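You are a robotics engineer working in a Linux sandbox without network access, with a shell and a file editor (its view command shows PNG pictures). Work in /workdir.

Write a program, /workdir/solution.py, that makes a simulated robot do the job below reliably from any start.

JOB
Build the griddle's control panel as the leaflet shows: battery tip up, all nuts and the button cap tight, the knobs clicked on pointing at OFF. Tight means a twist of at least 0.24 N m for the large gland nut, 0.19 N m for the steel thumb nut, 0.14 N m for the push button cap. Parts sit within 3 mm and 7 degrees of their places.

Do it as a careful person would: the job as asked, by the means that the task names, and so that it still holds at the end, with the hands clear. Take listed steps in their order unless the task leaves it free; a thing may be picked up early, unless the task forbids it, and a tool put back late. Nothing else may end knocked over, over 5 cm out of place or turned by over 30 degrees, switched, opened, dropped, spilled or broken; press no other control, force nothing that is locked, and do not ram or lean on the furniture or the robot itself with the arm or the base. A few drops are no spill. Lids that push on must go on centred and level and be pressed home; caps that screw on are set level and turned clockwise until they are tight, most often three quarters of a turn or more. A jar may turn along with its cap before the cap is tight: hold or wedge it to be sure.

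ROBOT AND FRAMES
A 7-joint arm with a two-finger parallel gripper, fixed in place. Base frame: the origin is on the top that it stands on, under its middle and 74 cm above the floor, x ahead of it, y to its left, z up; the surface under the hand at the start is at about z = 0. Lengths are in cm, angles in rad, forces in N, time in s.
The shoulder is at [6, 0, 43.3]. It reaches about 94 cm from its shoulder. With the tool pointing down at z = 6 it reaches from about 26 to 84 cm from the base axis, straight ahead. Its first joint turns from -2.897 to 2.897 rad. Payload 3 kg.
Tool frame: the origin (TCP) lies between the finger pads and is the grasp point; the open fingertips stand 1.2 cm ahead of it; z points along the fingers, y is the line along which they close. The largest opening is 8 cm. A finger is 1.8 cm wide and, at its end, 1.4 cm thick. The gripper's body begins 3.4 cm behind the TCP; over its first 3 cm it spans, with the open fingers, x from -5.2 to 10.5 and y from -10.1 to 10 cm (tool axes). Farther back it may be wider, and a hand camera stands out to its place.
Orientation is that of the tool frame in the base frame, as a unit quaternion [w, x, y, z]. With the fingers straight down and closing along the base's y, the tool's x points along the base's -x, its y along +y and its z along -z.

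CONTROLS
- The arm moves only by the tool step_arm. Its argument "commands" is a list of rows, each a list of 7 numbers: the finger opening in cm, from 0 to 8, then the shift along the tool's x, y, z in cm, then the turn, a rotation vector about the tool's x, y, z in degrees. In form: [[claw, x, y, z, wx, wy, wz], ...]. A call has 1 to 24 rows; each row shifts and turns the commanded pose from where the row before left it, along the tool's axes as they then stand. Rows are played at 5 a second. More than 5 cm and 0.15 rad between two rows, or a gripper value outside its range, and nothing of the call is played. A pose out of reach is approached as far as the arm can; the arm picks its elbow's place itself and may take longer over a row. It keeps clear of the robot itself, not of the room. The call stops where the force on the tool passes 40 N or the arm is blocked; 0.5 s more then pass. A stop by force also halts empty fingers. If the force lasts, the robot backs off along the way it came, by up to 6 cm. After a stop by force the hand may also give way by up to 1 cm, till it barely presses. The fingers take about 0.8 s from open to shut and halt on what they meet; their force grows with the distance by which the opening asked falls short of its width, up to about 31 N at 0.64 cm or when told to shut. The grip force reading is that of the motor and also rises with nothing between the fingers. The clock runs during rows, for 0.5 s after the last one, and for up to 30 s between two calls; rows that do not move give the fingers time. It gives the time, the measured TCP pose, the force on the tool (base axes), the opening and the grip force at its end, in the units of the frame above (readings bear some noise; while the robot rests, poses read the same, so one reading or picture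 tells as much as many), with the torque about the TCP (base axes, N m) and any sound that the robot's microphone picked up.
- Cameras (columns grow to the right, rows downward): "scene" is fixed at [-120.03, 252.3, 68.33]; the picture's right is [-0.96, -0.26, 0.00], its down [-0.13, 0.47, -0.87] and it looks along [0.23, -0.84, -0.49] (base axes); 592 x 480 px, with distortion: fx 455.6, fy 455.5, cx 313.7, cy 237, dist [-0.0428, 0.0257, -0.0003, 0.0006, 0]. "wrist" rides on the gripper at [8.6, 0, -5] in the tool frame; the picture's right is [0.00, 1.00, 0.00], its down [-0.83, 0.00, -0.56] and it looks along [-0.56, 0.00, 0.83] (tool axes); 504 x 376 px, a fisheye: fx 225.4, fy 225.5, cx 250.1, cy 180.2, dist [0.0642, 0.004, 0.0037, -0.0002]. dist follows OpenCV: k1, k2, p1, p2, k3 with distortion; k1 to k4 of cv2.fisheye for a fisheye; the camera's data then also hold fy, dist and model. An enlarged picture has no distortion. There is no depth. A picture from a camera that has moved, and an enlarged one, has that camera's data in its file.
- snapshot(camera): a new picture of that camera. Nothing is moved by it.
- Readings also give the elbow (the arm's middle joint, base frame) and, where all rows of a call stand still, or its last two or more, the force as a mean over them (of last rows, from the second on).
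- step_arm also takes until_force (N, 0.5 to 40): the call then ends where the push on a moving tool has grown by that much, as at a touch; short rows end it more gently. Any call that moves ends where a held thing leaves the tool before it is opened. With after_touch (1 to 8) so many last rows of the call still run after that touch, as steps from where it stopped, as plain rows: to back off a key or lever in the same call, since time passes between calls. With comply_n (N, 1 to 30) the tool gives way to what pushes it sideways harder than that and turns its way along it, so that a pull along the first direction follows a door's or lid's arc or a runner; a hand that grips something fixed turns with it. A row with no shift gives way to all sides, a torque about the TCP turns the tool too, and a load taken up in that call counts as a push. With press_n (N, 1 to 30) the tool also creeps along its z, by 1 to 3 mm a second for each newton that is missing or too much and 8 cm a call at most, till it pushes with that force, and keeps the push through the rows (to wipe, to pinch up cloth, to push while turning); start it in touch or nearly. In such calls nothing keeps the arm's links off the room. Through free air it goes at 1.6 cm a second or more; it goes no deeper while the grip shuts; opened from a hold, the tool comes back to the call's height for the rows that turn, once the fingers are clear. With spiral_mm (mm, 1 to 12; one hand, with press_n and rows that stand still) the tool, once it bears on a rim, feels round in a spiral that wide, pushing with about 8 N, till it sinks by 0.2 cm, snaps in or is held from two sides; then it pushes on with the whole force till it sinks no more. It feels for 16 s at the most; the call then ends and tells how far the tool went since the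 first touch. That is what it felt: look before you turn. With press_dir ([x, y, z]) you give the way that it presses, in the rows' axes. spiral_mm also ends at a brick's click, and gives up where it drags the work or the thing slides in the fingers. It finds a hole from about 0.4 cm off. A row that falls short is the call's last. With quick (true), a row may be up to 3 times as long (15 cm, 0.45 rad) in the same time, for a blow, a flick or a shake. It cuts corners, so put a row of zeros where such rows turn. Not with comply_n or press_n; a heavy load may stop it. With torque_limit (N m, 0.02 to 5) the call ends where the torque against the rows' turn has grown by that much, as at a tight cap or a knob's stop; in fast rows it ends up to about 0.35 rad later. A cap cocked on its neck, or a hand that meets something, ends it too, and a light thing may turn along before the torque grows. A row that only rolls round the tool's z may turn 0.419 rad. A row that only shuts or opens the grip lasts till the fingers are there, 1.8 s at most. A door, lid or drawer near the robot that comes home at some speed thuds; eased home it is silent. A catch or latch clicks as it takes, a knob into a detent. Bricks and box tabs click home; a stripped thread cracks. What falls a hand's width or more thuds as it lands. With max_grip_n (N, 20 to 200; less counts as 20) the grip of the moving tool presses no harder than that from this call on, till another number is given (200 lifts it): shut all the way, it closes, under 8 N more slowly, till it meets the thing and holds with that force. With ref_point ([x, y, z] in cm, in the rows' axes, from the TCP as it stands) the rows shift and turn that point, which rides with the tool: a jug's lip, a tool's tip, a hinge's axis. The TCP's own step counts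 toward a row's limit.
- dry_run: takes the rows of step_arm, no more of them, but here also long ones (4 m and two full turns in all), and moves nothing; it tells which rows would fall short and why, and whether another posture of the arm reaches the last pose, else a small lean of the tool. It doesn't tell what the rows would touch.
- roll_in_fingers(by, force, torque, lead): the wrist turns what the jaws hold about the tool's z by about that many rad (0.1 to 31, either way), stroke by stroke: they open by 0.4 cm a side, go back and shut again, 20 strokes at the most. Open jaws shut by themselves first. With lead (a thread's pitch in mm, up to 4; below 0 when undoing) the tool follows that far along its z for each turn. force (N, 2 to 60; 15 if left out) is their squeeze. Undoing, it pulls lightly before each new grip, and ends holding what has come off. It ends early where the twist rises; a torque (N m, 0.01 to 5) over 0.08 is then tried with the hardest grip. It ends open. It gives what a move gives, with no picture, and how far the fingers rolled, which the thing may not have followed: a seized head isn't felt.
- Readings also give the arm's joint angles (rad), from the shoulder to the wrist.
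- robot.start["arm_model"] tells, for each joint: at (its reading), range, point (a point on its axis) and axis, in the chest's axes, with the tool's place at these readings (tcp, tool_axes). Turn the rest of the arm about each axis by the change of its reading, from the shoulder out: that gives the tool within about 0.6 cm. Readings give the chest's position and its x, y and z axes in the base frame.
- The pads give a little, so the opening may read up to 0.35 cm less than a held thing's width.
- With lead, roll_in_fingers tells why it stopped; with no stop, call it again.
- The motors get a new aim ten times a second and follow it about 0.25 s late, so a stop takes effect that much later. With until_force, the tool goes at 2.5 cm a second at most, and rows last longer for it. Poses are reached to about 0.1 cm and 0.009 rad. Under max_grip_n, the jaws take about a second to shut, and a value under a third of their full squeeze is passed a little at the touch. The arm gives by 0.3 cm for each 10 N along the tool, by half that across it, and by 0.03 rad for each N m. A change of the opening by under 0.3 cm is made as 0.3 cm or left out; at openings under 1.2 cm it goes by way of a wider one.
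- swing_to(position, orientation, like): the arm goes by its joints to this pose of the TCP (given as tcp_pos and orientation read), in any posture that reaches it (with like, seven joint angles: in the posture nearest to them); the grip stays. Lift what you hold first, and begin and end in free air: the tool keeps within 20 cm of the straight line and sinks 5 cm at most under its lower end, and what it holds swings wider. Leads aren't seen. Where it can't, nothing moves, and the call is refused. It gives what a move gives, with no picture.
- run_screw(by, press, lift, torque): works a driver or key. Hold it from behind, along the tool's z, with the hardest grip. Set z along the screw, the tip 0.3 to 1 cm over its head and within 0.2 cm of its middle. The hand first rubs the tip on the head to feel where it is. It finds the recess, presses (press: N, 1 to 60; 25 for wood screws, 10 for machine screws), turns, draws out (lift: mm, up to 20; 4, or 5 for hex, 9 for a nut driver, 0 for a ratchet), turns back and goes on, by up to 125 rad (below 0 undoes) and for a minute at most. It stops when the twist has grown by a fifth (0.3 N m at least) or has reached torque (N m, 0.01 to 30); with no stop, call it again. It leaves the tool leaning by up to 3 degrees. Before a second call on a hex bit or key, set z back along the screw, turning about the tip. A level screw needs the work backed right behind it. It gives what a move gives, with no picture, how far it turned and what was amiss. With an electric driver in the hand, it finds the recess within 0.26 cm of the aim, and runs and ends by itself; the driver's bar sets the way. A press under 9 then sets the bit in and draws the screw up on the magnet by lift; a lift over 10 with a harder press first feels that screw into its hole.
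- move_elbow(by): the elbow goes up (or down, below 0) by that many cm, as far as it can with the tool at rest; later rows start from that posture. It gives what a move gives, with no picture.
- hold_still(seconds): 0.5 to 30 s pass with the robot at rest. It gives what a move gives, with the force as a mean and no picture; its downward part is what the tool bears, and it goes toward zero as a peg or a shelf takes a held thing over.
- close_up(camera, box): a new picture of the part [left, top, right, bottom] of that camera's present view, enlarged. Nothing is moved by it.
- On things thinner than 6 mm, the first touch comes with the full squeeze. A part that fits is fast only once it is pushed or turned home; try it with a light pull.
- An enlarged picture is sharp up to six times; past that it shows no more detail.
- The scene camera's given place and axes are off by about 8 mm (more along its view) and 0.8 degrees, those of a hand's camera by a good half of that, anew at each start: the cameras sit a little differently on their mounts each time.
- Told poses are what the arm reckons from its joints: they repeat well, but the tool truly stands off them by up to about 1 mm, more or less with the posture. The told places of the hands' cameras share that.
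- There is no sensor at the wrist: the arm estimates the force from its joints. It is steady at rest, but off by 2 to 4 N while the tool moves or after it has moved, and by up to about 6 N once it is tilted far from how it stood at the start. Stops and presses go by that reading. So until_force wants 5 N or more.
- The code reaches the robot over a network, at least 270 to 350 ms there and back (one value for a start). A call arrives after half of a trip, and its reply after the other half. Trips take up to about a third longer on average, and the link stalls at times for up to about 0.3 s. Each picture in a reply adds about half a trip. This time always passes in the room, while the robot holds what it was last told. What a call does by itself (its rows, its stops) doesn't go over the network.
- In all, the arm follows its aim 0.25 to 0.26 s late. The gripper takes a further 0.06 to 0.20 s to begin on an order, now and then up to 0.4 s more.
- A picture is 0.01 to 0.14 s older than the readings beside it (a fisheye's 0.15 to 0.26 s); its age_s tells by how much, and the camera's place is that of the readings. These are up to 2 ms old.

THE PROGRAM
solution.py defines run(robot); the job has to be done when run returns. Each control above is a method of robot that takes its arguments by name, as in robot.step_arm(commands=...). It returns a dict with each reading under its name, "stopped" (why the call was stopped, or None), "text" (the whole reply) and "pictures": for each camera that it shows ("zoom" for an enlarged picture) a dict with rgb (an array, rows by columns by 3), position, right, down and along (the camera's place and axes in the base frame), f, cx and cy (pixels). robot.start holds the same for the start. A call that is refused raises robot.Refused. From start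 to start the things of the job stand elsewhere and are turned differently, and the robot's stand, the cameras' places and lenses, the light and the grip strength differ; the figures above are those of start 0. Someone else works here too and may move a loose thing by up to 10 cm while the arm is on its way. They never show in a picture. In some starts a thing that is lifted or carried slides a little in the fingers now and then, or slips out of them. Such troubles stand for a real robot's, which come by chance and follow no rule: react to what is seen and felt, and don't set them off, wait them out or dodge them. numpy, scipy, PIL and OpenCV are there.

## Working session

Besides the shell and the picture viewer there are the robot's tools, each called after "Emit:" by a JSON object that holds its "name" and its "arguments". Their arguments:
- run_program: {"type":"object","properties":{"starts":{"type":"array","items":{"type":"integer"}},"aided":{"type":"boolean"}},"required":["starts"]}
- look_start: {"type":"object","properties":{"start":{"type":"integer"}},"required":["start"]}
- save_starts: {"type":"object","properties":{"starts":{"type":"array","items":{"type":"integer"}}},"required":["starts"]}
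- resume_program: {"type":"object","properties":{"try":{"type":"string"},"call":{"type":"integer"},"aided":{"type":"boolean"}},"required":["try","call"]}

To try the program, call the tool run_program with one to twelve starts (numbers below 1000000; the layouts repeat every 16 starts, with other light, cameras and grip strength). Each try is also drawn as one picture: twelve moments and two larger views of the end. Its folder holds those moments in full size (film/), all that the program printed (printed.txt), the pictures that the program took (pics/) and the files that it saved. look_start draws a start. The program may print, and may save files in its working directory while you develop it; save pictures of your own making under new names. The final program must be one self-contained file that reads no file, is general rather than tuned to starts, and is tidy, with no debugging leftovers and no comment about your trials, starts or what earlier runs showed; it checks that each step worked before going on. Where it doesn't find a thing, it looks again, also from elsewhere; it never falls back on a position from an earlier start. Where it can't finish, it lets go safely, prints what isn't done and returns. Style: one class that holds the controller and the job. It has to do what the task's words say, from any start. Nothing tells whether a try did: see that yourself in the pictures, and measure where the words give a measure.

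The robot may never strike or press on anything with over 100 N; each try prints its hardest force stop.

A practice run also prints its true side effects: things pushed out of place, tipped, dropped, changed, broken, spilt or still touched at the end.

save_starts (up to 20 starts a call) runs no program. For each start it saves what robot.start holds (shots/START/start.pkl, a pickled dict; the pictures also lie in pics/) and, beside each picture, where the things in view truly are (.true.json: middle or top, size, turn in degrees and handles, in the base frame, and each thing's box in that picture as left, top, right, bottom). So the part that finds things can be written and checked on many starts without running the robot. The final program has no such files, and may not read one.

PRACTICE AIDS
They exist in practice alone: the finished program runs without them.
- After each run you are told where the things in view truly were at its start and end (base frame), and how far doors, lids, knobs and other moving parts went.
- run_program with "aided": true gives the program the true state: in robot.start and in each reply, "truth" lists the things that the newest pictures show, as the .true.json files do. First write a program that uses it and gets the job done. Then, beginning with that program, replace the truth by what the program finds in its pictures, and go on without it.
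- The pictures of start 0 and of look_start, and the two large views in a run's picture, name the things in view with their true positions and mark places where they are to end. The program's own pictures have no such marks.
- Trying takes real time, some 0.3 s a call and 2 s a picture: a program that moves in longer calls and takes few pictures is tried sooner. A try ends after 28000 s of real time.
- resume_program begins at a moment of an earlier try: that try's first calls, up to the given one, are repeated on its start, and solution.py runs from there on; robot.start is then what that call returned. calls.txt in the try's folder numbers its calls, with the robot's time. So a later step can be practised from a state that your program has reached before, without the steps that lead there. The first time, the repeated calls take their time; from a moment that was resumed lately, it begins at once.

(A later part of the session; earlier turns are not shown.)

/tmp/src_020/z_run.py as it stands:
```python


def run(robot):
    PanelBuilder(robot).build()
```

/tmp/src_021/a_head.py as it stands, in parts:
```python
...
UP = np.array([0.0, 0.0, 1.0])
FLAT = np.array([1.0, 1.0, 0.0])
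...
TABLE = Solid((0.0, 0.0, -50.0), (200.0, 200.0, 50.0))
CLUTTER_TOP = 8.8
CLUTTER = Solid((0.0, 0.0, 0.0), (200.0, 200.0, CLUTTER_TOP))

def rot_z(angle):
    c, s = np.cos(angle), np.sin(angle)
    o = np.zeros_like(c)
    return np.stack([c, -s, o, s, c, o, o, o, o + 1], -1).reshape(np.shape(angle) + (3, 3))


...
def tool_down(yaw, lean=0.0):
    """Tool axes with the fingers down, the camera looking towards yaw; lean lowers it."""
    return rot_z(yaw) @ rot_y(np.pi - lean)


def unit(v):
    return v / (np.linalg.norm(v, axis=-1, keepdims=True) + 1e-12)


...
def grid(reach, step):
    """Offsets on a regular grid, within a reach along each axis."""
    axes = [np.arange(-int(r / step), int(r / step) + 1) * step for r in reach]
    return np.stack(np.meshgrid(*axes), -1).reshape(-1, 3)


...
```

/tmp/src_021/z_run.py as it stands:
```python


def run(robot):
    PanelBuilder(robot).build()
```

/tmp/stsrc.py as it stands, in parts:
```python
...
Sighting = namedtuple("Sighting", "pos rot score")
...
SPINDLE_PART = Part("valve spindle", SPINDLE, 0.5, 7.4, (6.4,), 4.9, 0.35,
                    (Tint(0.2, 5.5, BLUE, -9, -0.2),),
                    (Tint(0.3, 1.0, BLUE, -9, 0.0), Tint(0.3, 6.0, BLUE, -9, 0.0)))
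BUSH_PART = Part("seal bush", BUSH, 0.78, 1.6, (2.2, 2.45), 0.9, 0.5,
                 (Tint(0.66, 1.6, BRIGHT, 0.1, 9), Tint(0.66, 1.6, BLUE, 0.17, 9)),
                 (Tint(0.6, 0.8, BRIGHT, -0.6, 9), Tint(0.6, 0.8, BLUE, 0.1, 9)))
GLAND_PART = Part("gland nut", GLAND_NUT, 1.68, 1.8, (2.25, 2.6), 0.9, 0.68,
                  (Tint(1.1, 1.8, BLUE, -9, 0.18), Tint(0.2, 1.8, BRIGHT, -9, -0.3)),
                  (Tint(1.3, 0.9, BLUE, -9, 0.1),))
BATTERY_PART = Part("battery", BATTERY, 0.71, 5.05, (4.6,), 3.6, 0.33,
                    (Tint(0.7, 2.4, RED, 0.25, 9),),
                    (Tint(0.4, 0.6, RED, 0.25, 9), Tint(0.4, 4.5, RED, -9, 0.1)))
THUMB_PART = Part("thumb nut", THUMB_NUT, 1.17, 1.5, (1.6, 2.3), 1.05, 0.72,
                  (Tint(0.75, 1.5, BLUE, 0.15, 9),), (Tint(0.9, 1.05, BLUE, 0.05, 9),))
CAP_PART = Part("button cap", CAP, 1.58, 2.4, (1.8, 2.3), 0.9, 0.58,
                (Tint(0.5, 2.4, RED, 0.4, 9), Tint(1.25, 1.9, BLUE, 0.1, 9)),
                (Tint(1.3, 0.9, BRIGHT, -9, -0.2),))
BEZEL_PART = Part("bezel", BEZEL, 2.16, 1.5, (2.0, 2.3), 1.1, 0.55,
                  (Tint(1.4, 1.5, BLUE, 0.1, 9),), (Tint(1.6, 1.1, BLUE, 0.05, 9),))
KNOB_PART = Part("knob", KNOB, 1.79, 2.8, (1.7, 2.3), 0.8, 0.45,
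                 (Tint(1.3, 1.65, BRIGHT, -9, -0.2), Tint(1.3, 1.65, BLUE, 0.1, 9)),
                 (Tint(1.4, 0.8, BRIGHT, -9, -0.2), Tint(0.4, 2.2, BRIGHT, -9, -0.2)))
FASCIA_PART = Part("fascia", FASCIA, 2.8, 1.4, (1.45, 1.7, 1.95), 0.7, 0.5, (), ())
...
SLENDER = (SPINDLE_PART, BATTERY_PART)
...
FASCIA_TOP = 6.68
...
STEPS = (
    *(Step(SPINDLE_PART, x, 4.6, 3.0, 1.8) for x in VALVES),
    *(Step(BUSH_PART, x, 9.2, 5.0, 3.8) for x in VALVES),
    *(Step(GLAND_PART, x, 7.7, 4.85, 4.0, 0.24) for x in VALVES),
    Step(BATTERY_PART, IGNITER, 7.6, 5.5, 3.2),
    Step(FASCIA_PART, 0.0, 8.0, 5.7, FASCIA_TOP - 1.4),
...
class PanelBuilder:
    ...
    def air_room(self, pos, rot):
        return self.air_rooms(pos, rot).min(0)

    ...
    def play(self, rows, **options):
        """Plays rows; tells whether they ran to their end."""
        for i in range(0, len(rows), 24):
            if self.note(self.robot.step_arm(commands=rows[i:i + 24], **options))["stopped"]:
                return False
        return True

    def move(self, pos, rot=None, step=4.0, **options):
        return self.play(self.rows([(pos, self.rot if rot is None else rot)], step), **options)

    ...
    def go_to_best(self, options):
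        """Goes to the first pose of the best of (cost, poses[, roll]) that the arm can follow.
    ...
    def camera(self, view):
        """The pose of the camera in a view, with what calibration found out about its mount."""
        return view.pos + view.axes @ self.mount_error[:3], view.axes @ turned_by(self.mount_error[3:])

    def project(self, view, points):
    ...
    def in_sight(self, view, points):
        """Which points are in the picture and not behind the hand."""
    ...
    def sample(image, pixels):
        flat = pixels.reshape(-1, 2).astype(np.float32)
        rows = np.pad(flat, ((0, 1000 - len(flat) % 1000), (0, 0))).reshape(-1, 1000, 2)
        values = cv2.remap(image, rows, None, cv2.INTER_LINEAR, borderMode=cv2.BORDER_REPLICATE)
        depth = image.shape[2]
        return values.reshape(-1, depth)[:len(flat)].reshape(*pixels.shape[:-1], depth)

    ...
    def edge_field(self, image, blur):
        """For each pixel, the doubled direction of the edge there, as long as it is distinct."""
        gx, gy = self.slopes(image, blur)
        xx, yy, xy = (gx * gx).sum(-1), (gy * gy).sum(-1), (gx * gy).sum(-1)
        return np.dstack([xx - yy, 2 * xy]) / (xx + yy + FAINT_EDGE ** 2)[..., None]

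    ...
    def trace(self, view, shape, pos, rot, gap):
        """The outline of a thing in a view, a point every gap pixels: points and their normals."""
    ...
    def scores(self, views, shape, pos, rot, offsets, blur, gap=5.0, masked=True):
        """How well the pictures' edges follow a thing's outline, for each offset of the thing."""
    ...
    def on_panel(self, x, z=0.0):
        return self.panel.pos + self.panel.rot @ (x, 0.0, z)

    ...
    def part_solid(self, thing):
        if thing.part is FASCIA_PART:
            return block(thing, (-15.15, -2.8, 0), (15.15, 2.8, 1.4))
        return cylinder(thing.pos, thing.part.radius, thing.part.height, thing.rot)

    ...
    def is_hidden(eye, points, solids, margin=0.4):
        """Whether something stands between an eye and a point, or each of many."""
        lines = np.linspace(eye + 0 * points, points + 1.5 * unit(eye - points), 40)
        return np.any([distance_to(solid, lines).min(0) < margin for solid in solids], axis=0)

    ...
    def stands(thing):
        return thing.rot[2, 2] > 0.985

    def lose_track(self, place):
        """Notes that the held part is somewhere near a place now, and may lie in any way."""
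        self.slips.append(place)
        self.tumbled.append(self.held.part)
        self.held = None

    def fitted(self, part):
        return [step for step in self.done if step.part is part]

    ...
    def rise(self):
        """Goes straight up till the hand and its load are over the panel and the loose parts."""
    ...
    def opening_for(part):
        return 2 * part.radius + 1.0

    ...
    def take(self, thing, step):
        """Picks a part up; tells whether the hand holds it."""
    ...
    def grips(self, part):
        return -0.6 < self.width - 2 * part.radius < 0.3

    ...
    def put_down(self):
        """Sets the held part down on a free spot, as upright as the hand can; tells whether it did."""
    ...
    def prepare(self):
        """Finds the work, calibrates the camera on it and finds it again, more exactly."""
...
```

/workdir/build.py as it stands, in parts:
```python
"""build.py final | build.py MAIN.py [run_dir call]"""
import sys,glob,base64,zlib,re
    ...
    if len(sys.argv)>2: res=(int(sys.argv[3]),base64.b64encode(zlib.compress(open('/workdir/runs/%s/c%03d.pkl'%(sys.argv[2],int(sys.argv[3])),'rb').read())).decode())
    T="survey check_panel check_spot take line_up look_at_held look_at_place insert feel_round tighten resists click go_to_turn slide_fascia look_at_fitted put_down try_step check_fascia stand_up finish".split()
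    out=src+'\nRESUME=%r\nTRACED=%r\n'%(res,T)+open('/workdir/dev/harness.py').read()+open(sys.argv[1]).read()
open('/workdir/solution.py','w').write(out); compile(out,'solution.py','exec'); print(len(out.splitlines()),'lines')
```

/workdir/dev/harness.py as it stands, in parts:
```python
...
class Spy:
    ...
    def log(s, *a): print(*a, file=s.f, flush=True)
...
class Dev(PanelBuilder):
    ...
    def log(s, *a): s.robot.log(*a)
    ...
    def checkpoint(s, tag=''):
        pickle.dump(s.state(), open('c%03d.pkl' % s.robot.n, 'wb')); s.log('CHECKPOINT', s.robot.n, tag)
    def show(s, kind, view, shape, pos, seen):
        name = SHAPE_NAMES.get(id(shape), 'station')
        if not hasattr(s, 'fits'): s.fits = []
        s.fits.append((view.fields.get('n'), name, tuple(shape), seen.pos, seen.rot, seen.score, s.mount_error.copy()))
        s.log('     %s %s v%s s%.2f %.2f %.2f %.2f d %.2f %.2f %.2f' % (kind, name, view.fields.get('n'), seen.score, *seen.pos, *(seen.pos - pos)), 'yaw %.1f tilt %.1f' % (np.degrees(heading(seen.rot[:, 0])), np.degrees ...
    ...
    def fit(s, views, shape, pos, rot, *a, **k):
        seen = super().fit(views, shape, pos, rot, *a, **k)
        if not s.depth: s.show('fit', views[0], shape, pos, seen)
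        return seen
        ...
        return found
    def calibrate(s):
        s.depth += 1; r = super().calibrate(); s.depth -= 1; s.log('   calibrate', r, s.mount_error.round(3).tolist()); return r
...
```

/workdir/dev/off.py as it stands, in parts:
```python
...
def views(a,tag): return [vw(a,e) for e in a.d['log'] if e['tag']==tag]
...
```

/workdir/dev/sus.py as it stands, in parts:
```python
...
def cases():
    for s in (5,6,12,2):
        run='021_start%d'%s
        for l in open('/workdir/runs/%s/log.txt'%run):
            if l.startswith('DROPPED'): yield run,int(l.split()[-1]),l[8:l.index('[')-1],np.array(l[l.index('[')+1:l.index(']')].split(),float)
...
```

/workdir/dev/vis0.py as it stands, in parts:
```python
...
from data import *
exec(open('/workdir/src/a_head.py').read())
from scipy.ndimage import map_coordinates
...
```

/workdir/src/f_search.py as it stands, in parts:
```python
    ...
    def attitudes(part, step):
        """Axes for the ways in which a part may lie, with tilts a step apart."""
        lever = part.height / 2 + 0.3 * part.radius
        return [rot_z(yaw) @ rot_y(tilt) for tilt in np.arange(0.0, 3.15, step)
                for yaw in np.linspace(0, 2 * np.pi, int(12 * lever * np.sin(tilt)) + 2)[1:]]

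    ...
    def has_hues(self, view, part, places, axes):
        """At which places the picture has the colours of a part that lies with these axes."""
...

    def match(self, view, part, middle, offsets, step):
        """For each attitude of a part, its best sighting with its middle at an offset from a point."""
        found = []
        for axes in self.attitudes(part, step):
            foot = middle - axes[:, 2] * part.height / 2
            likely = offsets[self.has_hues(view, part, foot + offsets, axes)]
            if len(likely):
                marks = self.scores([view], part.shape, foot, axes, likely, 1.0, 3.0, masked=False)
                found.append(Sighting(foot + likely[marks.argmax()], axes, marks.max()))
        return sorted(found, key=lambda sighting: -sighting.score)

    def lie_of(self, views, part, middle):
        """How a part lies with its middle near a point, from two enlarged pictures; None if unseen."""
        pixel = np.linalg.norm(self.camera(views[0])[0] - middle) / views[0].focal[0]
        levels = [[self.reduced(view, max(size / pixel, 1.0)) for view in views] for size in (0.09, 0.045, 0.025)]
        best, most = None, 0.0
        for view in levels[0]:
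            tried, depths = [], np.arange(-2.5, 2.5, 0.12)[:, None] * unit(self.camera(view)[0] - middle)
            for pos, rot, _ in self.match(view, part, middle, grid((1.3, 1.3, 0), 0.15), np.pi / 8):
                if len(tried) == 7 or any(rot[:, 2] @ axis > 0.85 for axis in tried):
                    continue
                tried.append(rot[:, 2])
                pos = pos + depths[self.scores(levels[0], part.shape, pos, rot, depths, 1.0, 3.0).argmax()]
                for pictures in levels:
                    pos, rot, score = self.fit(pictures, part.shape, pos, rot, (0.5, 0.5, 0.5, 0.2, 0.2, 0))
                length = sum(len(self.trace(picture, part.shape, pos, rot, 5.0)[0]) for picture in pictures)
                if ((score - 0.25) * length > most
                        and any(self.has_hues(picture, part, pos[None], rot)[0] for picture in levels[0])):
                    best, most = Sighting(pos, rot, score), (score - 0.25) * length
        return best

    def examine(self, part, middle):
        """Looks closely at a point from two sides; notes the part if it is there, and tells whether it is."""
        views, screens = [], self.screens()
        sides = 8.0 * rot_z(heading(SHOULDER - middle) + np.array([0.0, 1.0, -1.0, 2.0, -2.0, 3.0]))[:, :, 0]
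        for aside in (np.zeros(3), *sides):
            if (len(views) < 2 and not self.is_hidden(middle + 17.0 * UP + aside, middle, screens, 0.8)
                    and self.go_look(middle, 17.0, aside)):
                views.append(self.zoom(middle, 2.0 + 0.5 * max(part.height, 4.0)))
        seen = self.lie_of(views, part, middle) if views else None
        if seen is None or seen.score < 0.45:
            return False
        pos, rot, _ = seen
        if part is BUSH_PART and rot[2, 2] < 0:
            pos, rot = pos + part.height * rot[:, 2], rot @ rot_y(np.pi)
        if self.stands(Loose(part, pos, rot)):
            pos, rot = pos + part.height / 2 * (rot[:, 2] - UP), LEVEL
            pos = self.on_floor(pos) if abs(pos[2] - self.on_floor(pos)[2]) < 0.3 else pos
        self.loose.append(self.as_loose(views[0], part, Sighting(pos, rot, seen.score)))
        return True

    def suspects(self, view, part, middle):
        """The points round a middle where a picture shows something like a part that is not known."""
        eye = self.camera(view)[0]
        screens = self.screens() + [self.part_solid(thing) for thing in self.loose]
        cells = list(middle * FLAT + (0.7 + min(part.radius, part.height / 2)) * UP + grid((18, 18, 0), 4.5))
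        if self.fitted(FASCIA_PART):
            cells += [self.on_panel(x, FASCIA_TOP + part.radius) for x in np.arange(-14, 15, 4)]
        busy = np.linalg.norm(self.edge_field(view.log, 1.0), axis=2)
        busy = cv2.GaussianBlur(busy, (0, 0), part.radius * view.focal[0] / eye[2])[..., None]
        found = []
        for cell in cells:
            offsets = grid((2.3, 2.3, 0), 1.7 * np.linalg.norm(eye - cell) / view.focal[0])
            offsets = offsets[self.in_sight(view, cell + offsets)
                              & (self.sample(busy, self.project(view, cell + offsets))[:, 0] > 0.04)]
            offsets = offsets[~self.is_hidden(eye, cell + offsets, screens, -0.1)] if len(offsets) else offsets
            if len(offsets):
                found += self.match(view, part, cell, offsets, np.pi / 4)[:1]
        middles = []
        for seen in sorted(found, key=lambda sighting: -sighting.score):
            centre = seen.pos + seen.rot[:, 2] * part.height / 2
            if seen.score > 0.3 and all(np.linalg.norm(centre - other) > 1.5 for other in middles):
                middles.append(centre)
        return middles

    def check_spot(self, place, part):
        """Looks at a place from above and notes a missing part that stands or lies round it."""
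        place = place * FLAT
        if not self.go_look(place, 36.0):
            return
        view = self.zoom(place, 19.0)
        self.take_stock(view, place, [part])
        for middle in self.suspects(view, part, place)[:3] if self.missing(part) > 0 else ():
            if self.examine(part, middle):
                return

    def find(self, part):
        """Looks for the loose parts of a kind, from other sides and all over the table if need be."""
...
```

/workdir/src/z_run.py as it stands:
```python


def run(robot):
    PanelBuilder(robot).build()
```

View /workdir/m.png

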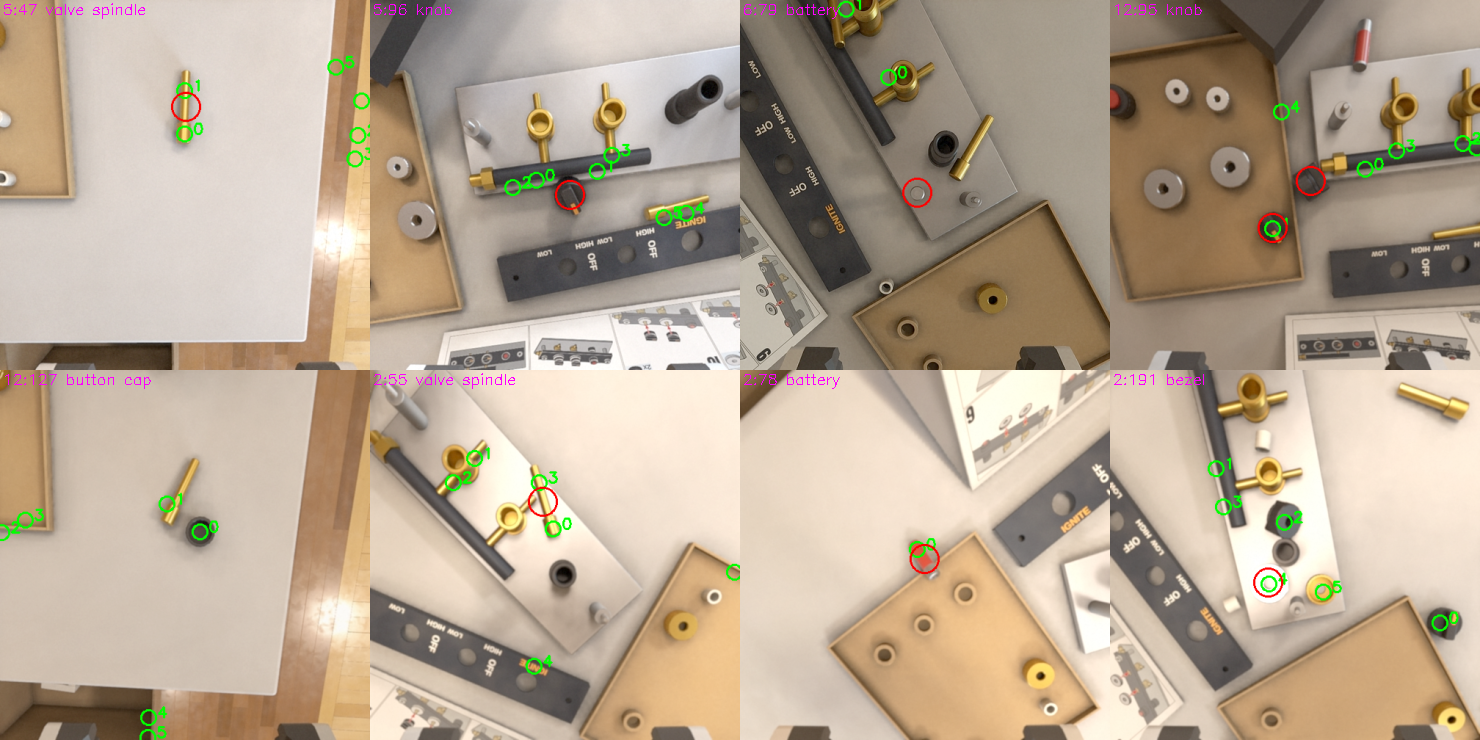

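```bash
cd /workdir; python - <<'E'
p='src/f_search.py'; s=open(p).read()
old=s[s.index("    def match"):s.index("    def lie_of")]
s=s.replace(old,'''    def merit(self, views, shape, seen):
        """How much of the pictures a sighting explains."""
        return (seen.score - 0.2) * sum(len(self.trace(view, shape, *seen[:2], 3.0)[0]) for view in views)

    def match(self, view, part, middle, offsets, step):
        """For each attitude of a part, (merit, sighting) with its middle at the best offset from a point."""
        found = []
        for axes in self.attitudes(part, step):
            foot = middle - axes[:, 2] * part.height / 2
            likely = offsets[self.has_hues(view, part, foot + offsets, axes)]
            marks = self.scores([view], part.shape, foot, axes, likely, 1.0, 3.0, False) if len(likely) else [0.0]
            if max(marks) > 0.22:
                seen = Sighting(foot + likely[marks.argmax()], axes, marks.max())
                found.append((self.merit([view], part.shape, seen), seen))
        return sorted(found, key=lambda pair: -pair[0])

''')
old=s[s.index("        best, most = None, 0.0"):s.index("    def examine")]
s=s.replace(old,'''        offsets, found = grid(np.multiply(FLAT, 0.8 + 0.3 * part.height), 0.15), []
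        for view in levels[0]:
            tried, depths = [], np.arange(-2.5, 2.5, 0.12)[:, None] * unit(self.camera(view)[0] - middle)
            for _, (pos, rot, _) in self.match(view, part, middle, offsets, np.pi / 8):
                if len(tried) == 7 or any(rot[:, 2] @ axis > 0.85 for axis in tried):
                    continue
                tried.append(rot[:, 2])
                pos = pos + depths[self.scores(levels[0], part.shape, pos, rot, depths, 1.0, 3.0).argmax()]
                for pictures in levels:
                    pos, rot, score = self.fit(pictures, part.shape, pos, rot, (0.5, 0.5, 0.5, 0.2, 0.2, 0))
                if any(self.has_hues(picture, part, pos[None], rot)[0] for picture in levels[0]):
                    found.append(Sighting(pos, rot, score))
        return max(found, key=lambda seen: self.merit(levels[1], part.shape, seen), default=None)

''')
old=s[s.index("    def suspects"):s.index("    def check_spot")]
s=s.replace(old,'''    def suspects(self, view, part, middle):
        """The points round a middle where a picture shows something like a part that is not known."""
        eye, size = self.camera(view)[0], min(part.radius, part.height / 2)
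        screens = [solid for solid in self.screens() + [self.part_solid(thing) for thing in self.loose]
                   if solid.centre[2] + solid.half[2] > 1.45]
        cells = list(middle + (0.7 + size) * UP + grid((18, 18, 0), 4.5))
        if self.fitted(FASCIA_PART):
            cells += [self.on_panel(x, FASCIA_TOP + size) for x in np.arange(-14, 15, 4)]
        busy = np.linalg.norm(self.edge_field(view.log, 1.0), axis=2)
        busy, found = cv2.GaussianBlur(busy, (0, 0), part.radius * view.focal[0] / eye[2])[..., None], []
        for cell in cells:
            places = cell + grid((2.3, 2.3, 0), 1.7 * np.linalg.norm(eye - cell) / view.focal[0])
            x, y, _ = ((places - self.panel.pos) @ self.panel.rot).T
            places = places[(np.abs(x) < TABLE_ENDS) & (y > TABLE_FRONT) & self.in_sight(view, places)
                            & (self.sample(busy, self.project(view, places))[:, 0] > 0.04)]
            if len(places):
                places = places[~self.is_hidden(eye, places + 1.5 * unit(cell - eye), screens, 0.5 * size)]
            if len(places):
                found += self.match(view, part, cell, places - cell, np.pi / 4)[:1]
        middles = []
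        for _, seen in sorted(found, key=lambda pair: -pair[0]):
            centre = seen.pos + seen.rot[:, 2] * part.height / 2
            if all(np.linalg.norm(centre - other) > 1.0 + part.height / 2 for other in middles):
                middles.append(centre)
        return middles

''')
open(p,'w').write(s)
p='src/a_head.py'; s=open(p).read()
s=s.replace("CLUTTER_TOP = 8.8\n","TABLE_ENDS, TABLE_FRONT = 56.0, -28.0\nCLUTTER_TOP = 8.8\n")
open(p,'w').write(s)
p='build.py'; s=open(p).read()
s=s.replace("stand_up finish","examine finish")
open(p,'w').write(s)
p='dev/harness.py'; s=open(p).read()
s=s.replace("    def calibrate(s):","""    def lie_of(s, views, part, middle):
        s.depth += 1; seen = super().lie_of(views, part, middle); s.depth -= 1
        s.log('     LIE', part.name, [v.fields['n'] for v in views], middle.round(2).tolist())
        if seen: s.show('lie', views[0], part.shape, middle - seen.rot[:, 2] * part.height / 2, seen)
        return seen
    def calibrate(s):""")
open(p,'w').write(s)
E
cat > dev/recover.py <<'E'

def truth_near(a, part, pos):
    key = 'cap' if part is CAP_PART else part.name
    T = [t for t in a.robot.truth if key in t['name'] and 'tray' not in t['name'] and 'camp' not in t['name']]
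    T = [t for t in T if all(np.linalg.norm((np.array(t['centre']) - u)[:2]) > 1.2 for u in a.others)]
    t = min(T, key=lambda t: np.linalg.norm(t['centre'] - pos), default=None)
    return t and ('%s t%s' % (t['centre'], t.get('tilt')))

def drop(a, rng, thing, step):
    part = thing.part
    u = rng.uniform(0, 1) if rng.random() < (0.6 if part in SLENDER else 0.9) else -1
    goal = a.on_panel(step.x)
    if u < 0:
        a.move(a.pos * FLAT + (0.4 + a.held.pos[2] + rng.uniform(2.5, 6)) * UP); v = rot_z(rng.uniform(0, 6.28)) @ (0.6, 0, 0)
    else:
        pos = (thing.pos * (1 - u) + goal * u) * FLAT + (10.0 + a.held.pos[2] + rng.uniform(0, 2.5)) * UP
        v = unit((goal - thing.pos) * FLAT) * rng.uniform(0.5, 3) * min(1, 5 * u, 5 - 5 * u)
        opts = [(0.0, [(pos - 2 * v, tool_down(y, l)), (pos + v, tool_down(y, l))]) for y in np.arange(8) * 0.785 for l in [rng.uniform(-0.2, 0.2)]]
        a.go_to_best([o for o in opts if min(a.air_room(*p) for p in o[1]) > 0.3])
    d = [float(x) for x in v @ a.rot]; a.lose_track(a.pos); a.claw = a.opening_for(part)
    a.play([[0.0, *d, 0, 0, 0], [a.claw, *d, 0, 0, 0], [a.claw, *d, 0, 0, 0], [a.claw, 0, 0, 0, 0, 0, 0]])
    a.rise()

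def recover(a, step):
    part, story = step.part, []
    for attempt in range(7):
        a.variety, a.margin = 0.6 * min(attempt, 4), 0.3 if attempt % 3 == 2 else 0.05
        try:
            if a.held is None:
                known = [t for t in a.find(part) if all(np.linalg.norm((t.pos - u)[:2]) > 1.2 for u in a.others)]
                if not known: story.append('notfound'); break
                t = known[0]; m = t.pos + t.rot[:, 2] * part.height / 2
                story.append('t%.0f' % np.degrees(np.arccos(np.clip(t.rot[2, 2], -1, 1))))
                a.log('KNOWN', part.name, m.round(1), story[-1], 'truth', truth_near(a, part, m))
                if not a.take(t, step): story.append('miss'); continue
            if a.held.rot[2, 2] < -0.97 and a.grips(part):
                story.append('OK'); a.tumbled = []; a.put_down(); return story
            story.append('down' if a.put_down() else 'nodown')
        except Slip: story.append('slip'); a.rise()
        except Failure: story.append('lost'); break
    if a.held: a.put_down()
    return story

def main(a):
    rng = np.random.default_rng(int(abs(a.pos[0] * 1000 + a.robot.start['joint angles'][0] * 1e5)) + SEED)
    a.prepare()
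    for part in (SPINDLE_PART, KNOB_PART): a.find(part)
    for part in PICK:
        step = [s for s in STEPS if s.part is part][rng.integers(2) * (part not in (BATTERY_PART, CAP_PART))]
        things = [t for t in a.loose if t.part is part and a.stands(t)]
        if not things: continue
        a.others = [t.pos for t in things[1:]]; a.tumbled = []; a.slips = []; a.variety = 0
        try:
            if not a.take(things[0], step): continue
            drop(a, rng, things[0], step)
        except Slip: a.rise()
        a.checkpoint('dropped ' + part.name); t0 = a.robot.t
        story = recover(a, step); a.log('STORY', part.name, story)
        print(part.name, ' '.join(story), '%.0fs' % (a.robot.t - t0))
SEED = 0
PICK = (SPINDLE_PART, BATTERY_PART, GLAND_PART, BUSH_PART, KNOB_PART, CAP_PART, BEZEL_PART, THUMB_PART)
E
python build.py dev/recover.py; sed -i 's/for s in (5,6,12,2):/for s in (5,2):/' dev/sus.py; time OMP_NUM_THREADS=1 timeout 560 python dev/sus.py
```

```text
1963 lines
5:47 pindle n1 rank []/1 z[0.7] 4s             | 5:60 pindle n2 rank [0]/3 z[0.7, 0.7] 15s      | 5:73 attery n1 rank [0]/1 z[0.7] 8s           
5:96 knob   n2 rank [0]/21 z[1.8, 2.0] 23s     | 5:110 on cap n1 rank [0]/22 z[1.2] 30s         | 5:123 nd nut n1 rank [0]/12 z[1.6] 8s         
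5:136 nd nut n2 rank [0]/15 z[0.9, 1.6] 12s    | 5:151 l bush n1 rank [0]/40 z[0.8] 20s         | 5:164 l bush n2 rank [0]/45 z[2.6, 0.8] 12s   
5:179 bezel  n1 rank [0]/41 z[2.0] 41s         | 5:195 bezel  n2 rank []/17 z[2.0, -72.6] 25s   | 5:211 mb nut n1 rank []/16 z[-72.6] 12s       
5:227 mb nut n2 rank [2]/45 z[1.0, -72.6] 25s  | 2:55 pindle n1 rank []/4 z[1.9] 15s            | 2:68 pindle n2 rank [0]/4 z[0.7, 1.9] 7s      
2:78 attery n1 rank [0]/1 z[1.7] 9s            | 2:95 knob   n1 rank [0]/25 z[2.6] 26s          | 2:109 knob   n2 rank [0]/17 z[2.6, 1.4] 16s   
2:126 on cap n1 rank [0]/15 z[1.2] 12s         | 2:137 nd nut n1 rank [0]/22 z[1.3] 19s         | 2:150 nd nut n2 rank [0]/12 z[1.3, 2.1] 15s   
2:163 l bush n1 rank [5]/45 z[2.0] 18s         | 2:176 l bush n2 rank [0]/42 z[0.8, 2.0] 14s    | 2:191 bezel  n1 rank [2]/38 z[2.0] 41s        
2:208 bezel  n2 rank [0]/41 z[2.0, 2.3] 43s    | 2:222 mb nut n1 rank [1]/21 z[1.0] 10s         | 2:239 mb nut n2 rank [0]/36 z[0.8, 1.0] 17s   
real	4m32.473s
user	8m18.667s
sys	0m1.174s
```

```bash
cd /workdir && ls && ls src dev && wc -l src/*.py && cat build.py && cat dev/recover.py
```

```text
build.py
dev
lay.py
m.png
m2.png
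m3.png
o1.txt
o2.txt
pics
runs
shots
solution.py
src
start0
t.py
t2.py
dev:
base.py
cal0.pkl
cal1.pkl
data.py
drop.py
e1.py
e2.py
e3.py
e4.py
e5.py
e6.py
e7.py
fall.py
full.py
harness.py
kin.py
lg.sh
mont.py
off.py
ov.py
plan.py
playall.py
recover.py
st.py
stub.py
surv.py
survey_main.py
sus.py
top.py
vis0.py
vis1.py

src:
a_head.py
a_shapes.py
a_steps.py
b_class.py
c_motion.py
d_vision.py
e_world.py
f_look.py
f_search.py
g_hand.py
h_job.py
z_run.py
  102 src/a_head.py
   71 src/a_shapes.py
   70 src/a_steps.py
   18 src/b_class.py
  256 src/c_motion.py
  222 src/d_vision.py
   99 src/e_world.py
  230 src/f_look.py
  134 src/f_search.py
  468 src/g_hand.py
  106 src/h_job.py
    4 src/z_run.py
 1780 total
"""build.py final | build.py MAIN.py [run_dir call]"""
import sys,glob,base64,zlib,re
src=''.join(open(f).read() for f in sorted(glob.glob('/workdir/src/[a-y]_*.py')))
if sys.argv[1]=='final':
    out=src+open('/workdir/src/z_run.py').read()
else:
    res=None
    if len(sys.argv)>2: res=(int(sys.argv[3]),base64.b64encode(zlib.compress(open('/workdir/runs/%s/c%03d.pkl'%(sys.argv[2],int(sys.argv[3])),'rb').read())).decode())
    T="survey check_panel check_spot take line_up look_at_held look_at_place insert feel_round tighten resists click go_to_turn slide_fascia look_at_fitted put_down try_step check_fascia examine finish".split()
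    out=src+'\nRESUME=%r\nTRACED=%r\n'%(res,T)+open('/workdir/dev/harness.py').read()+open(sys.argv[1]).read()
open('/workdir/solution.py','w').write(out); compile(out,'solution.py','exec'); print(len(out.splitlines()),'lines')

def truth_near(a, part, pos):
    key = 'cap' if part is CAP_PART else part.name
    T = [t for t in a.robot.truth if key in t['name'] and 'tray' not in t['name'] and 'camp' not in t['name']]
    T = [t for t in T if all(np.linalg.norm((np.array(t['centre']) - u)[:2]) > 1.2 for u in a.others)]
    t = min(T, key=lambda t: np.linalg.norm(t['centre'] - pos), default=None)
    return t and ('%s t%s' % (t['centre'], t.get('tilt')))

def drop(a, rng, thing, step):
    part = thing.part
    u = rng.uniform(0, 1) if rng.random() < (0.6 if part in SLENDER else 0.9) else -1
    goal = a.on_panel(step.x)
    if u < 0:
        a.move(a.pos * FLAT + (0.4 + a.held.pos[2] + rng.uniform(2.5, 6)) * UP); v = rot_z(rng.uniform(0, 6.28)) @ (0.6, 0, 0)
    else:
        pos = (thing.pos * (1 - u) + goal * u) * FLAT + (10.0 + a.held.pos[2] + rng.uniform(0, 2.5)) * UP
        v = unit((goal - thing.pos) * FLAT) * rng.uniform(0.5, 3) * min(1, 5 * u, 5 - 5 * u)
        opts = [(0.0, [(pos - 2 * v, tool_down(y, l)), (pos + v, tool_down(y, l))]) for y in np.arange(8) * 0.785 for l in [rng.uniform(-0.2, 0.2)]]
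        a.go_to_best([o for o in opts if min(a.air_room(*p) for p in o[1]) > 0.3])
    d = [float(x) for x in v @ a.rot]; a.lose_track(a.pos); a.claw = a.opening_for(part)
    a.play([[0.0, *d, 0, 0, 0], [a.claw, *d, 0, 0, 0], [a.claw, *d, 0, 0, 0], [a.claw, 0, 0, 0, 0, 0, 0]])
    a.rise()

def recover(a, step):
    part, story = step.part, []
    for attempt in range(7):
        a.variety, a.margin = 0.6 * min(attempt, 4), 0.3 if attempt % 3 == 2 else 0.05
        try:
            if a.held is None:
                known = [t for t in a.find(part) if all(np.linalg.norm((t.pos - u)[:2]) > 1.2 for u in a.others)]
                if not known: story.append('notfound'); break
                t = known[0]; m = t.pos + t.rot[:, 2] * part.height / 2
                story.append('t%.0f' % np.degrees(np.arccos(np.clip(t.rot[2, 2], -1, 1))))
                a.log('KNOWN', part.name, m.round(1), story[-1], 'truth', truth_near(a, part, m))
                if not a.take(t, step): story.append('miss'); continue
            if a.held.rot[2, 2] < -0.97 and a.grips(part):
                story.append('OK'); a.tumbled = []; a.put_down(); return story
            story.append('down' if a.put_down() else 'nodown')
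        except Slip: story.append('slip'); a.rise()
        except Failure: story.append('lost'); break
    if a.held: a.put_down()
    return story

def main(a):
    rng = np.random.default_rng(int(abs(a.pos[0] * 1000 + a.robot.start['joint angles'][0] * 1e5)) + SEED)
    a.prepare()
    for part in (SPINDLE_PART, KNOB_PART): a.find(part)
    for part in PICK:
        step = [s for s in STEPS if s.part is part][rng.integers(2) * (part not in (BATTERY_PART, CAP_PART))]
        things = [t for t in a.loose if t.part is part and a.stands(t)]
        if not things: continue
        a.others = [t.pos for t in things[1:]]; a.tumbled = []; a.slips = []; a.variety = 0
        try:
            if not a.take(things[0], step): continue
            drop(a, rng, things[0], step)
        except Slip: a.rise()
        a.checkpoint('dropped ' + part.name); t0 = a.robot.t
        story = recover(a, step); a.log('STORY', part.name, story)
        print(part.name, ' '.join(story), '%.0fs' % (a.robot.t - t0))
SEED = 0
PICK = (SPINDLE_PART, BATTERY_PART, GLAND_PART, BUSH_PART, KNOB_PART, CAP_PART, BEZEL_PART, THUMB_PART)
```

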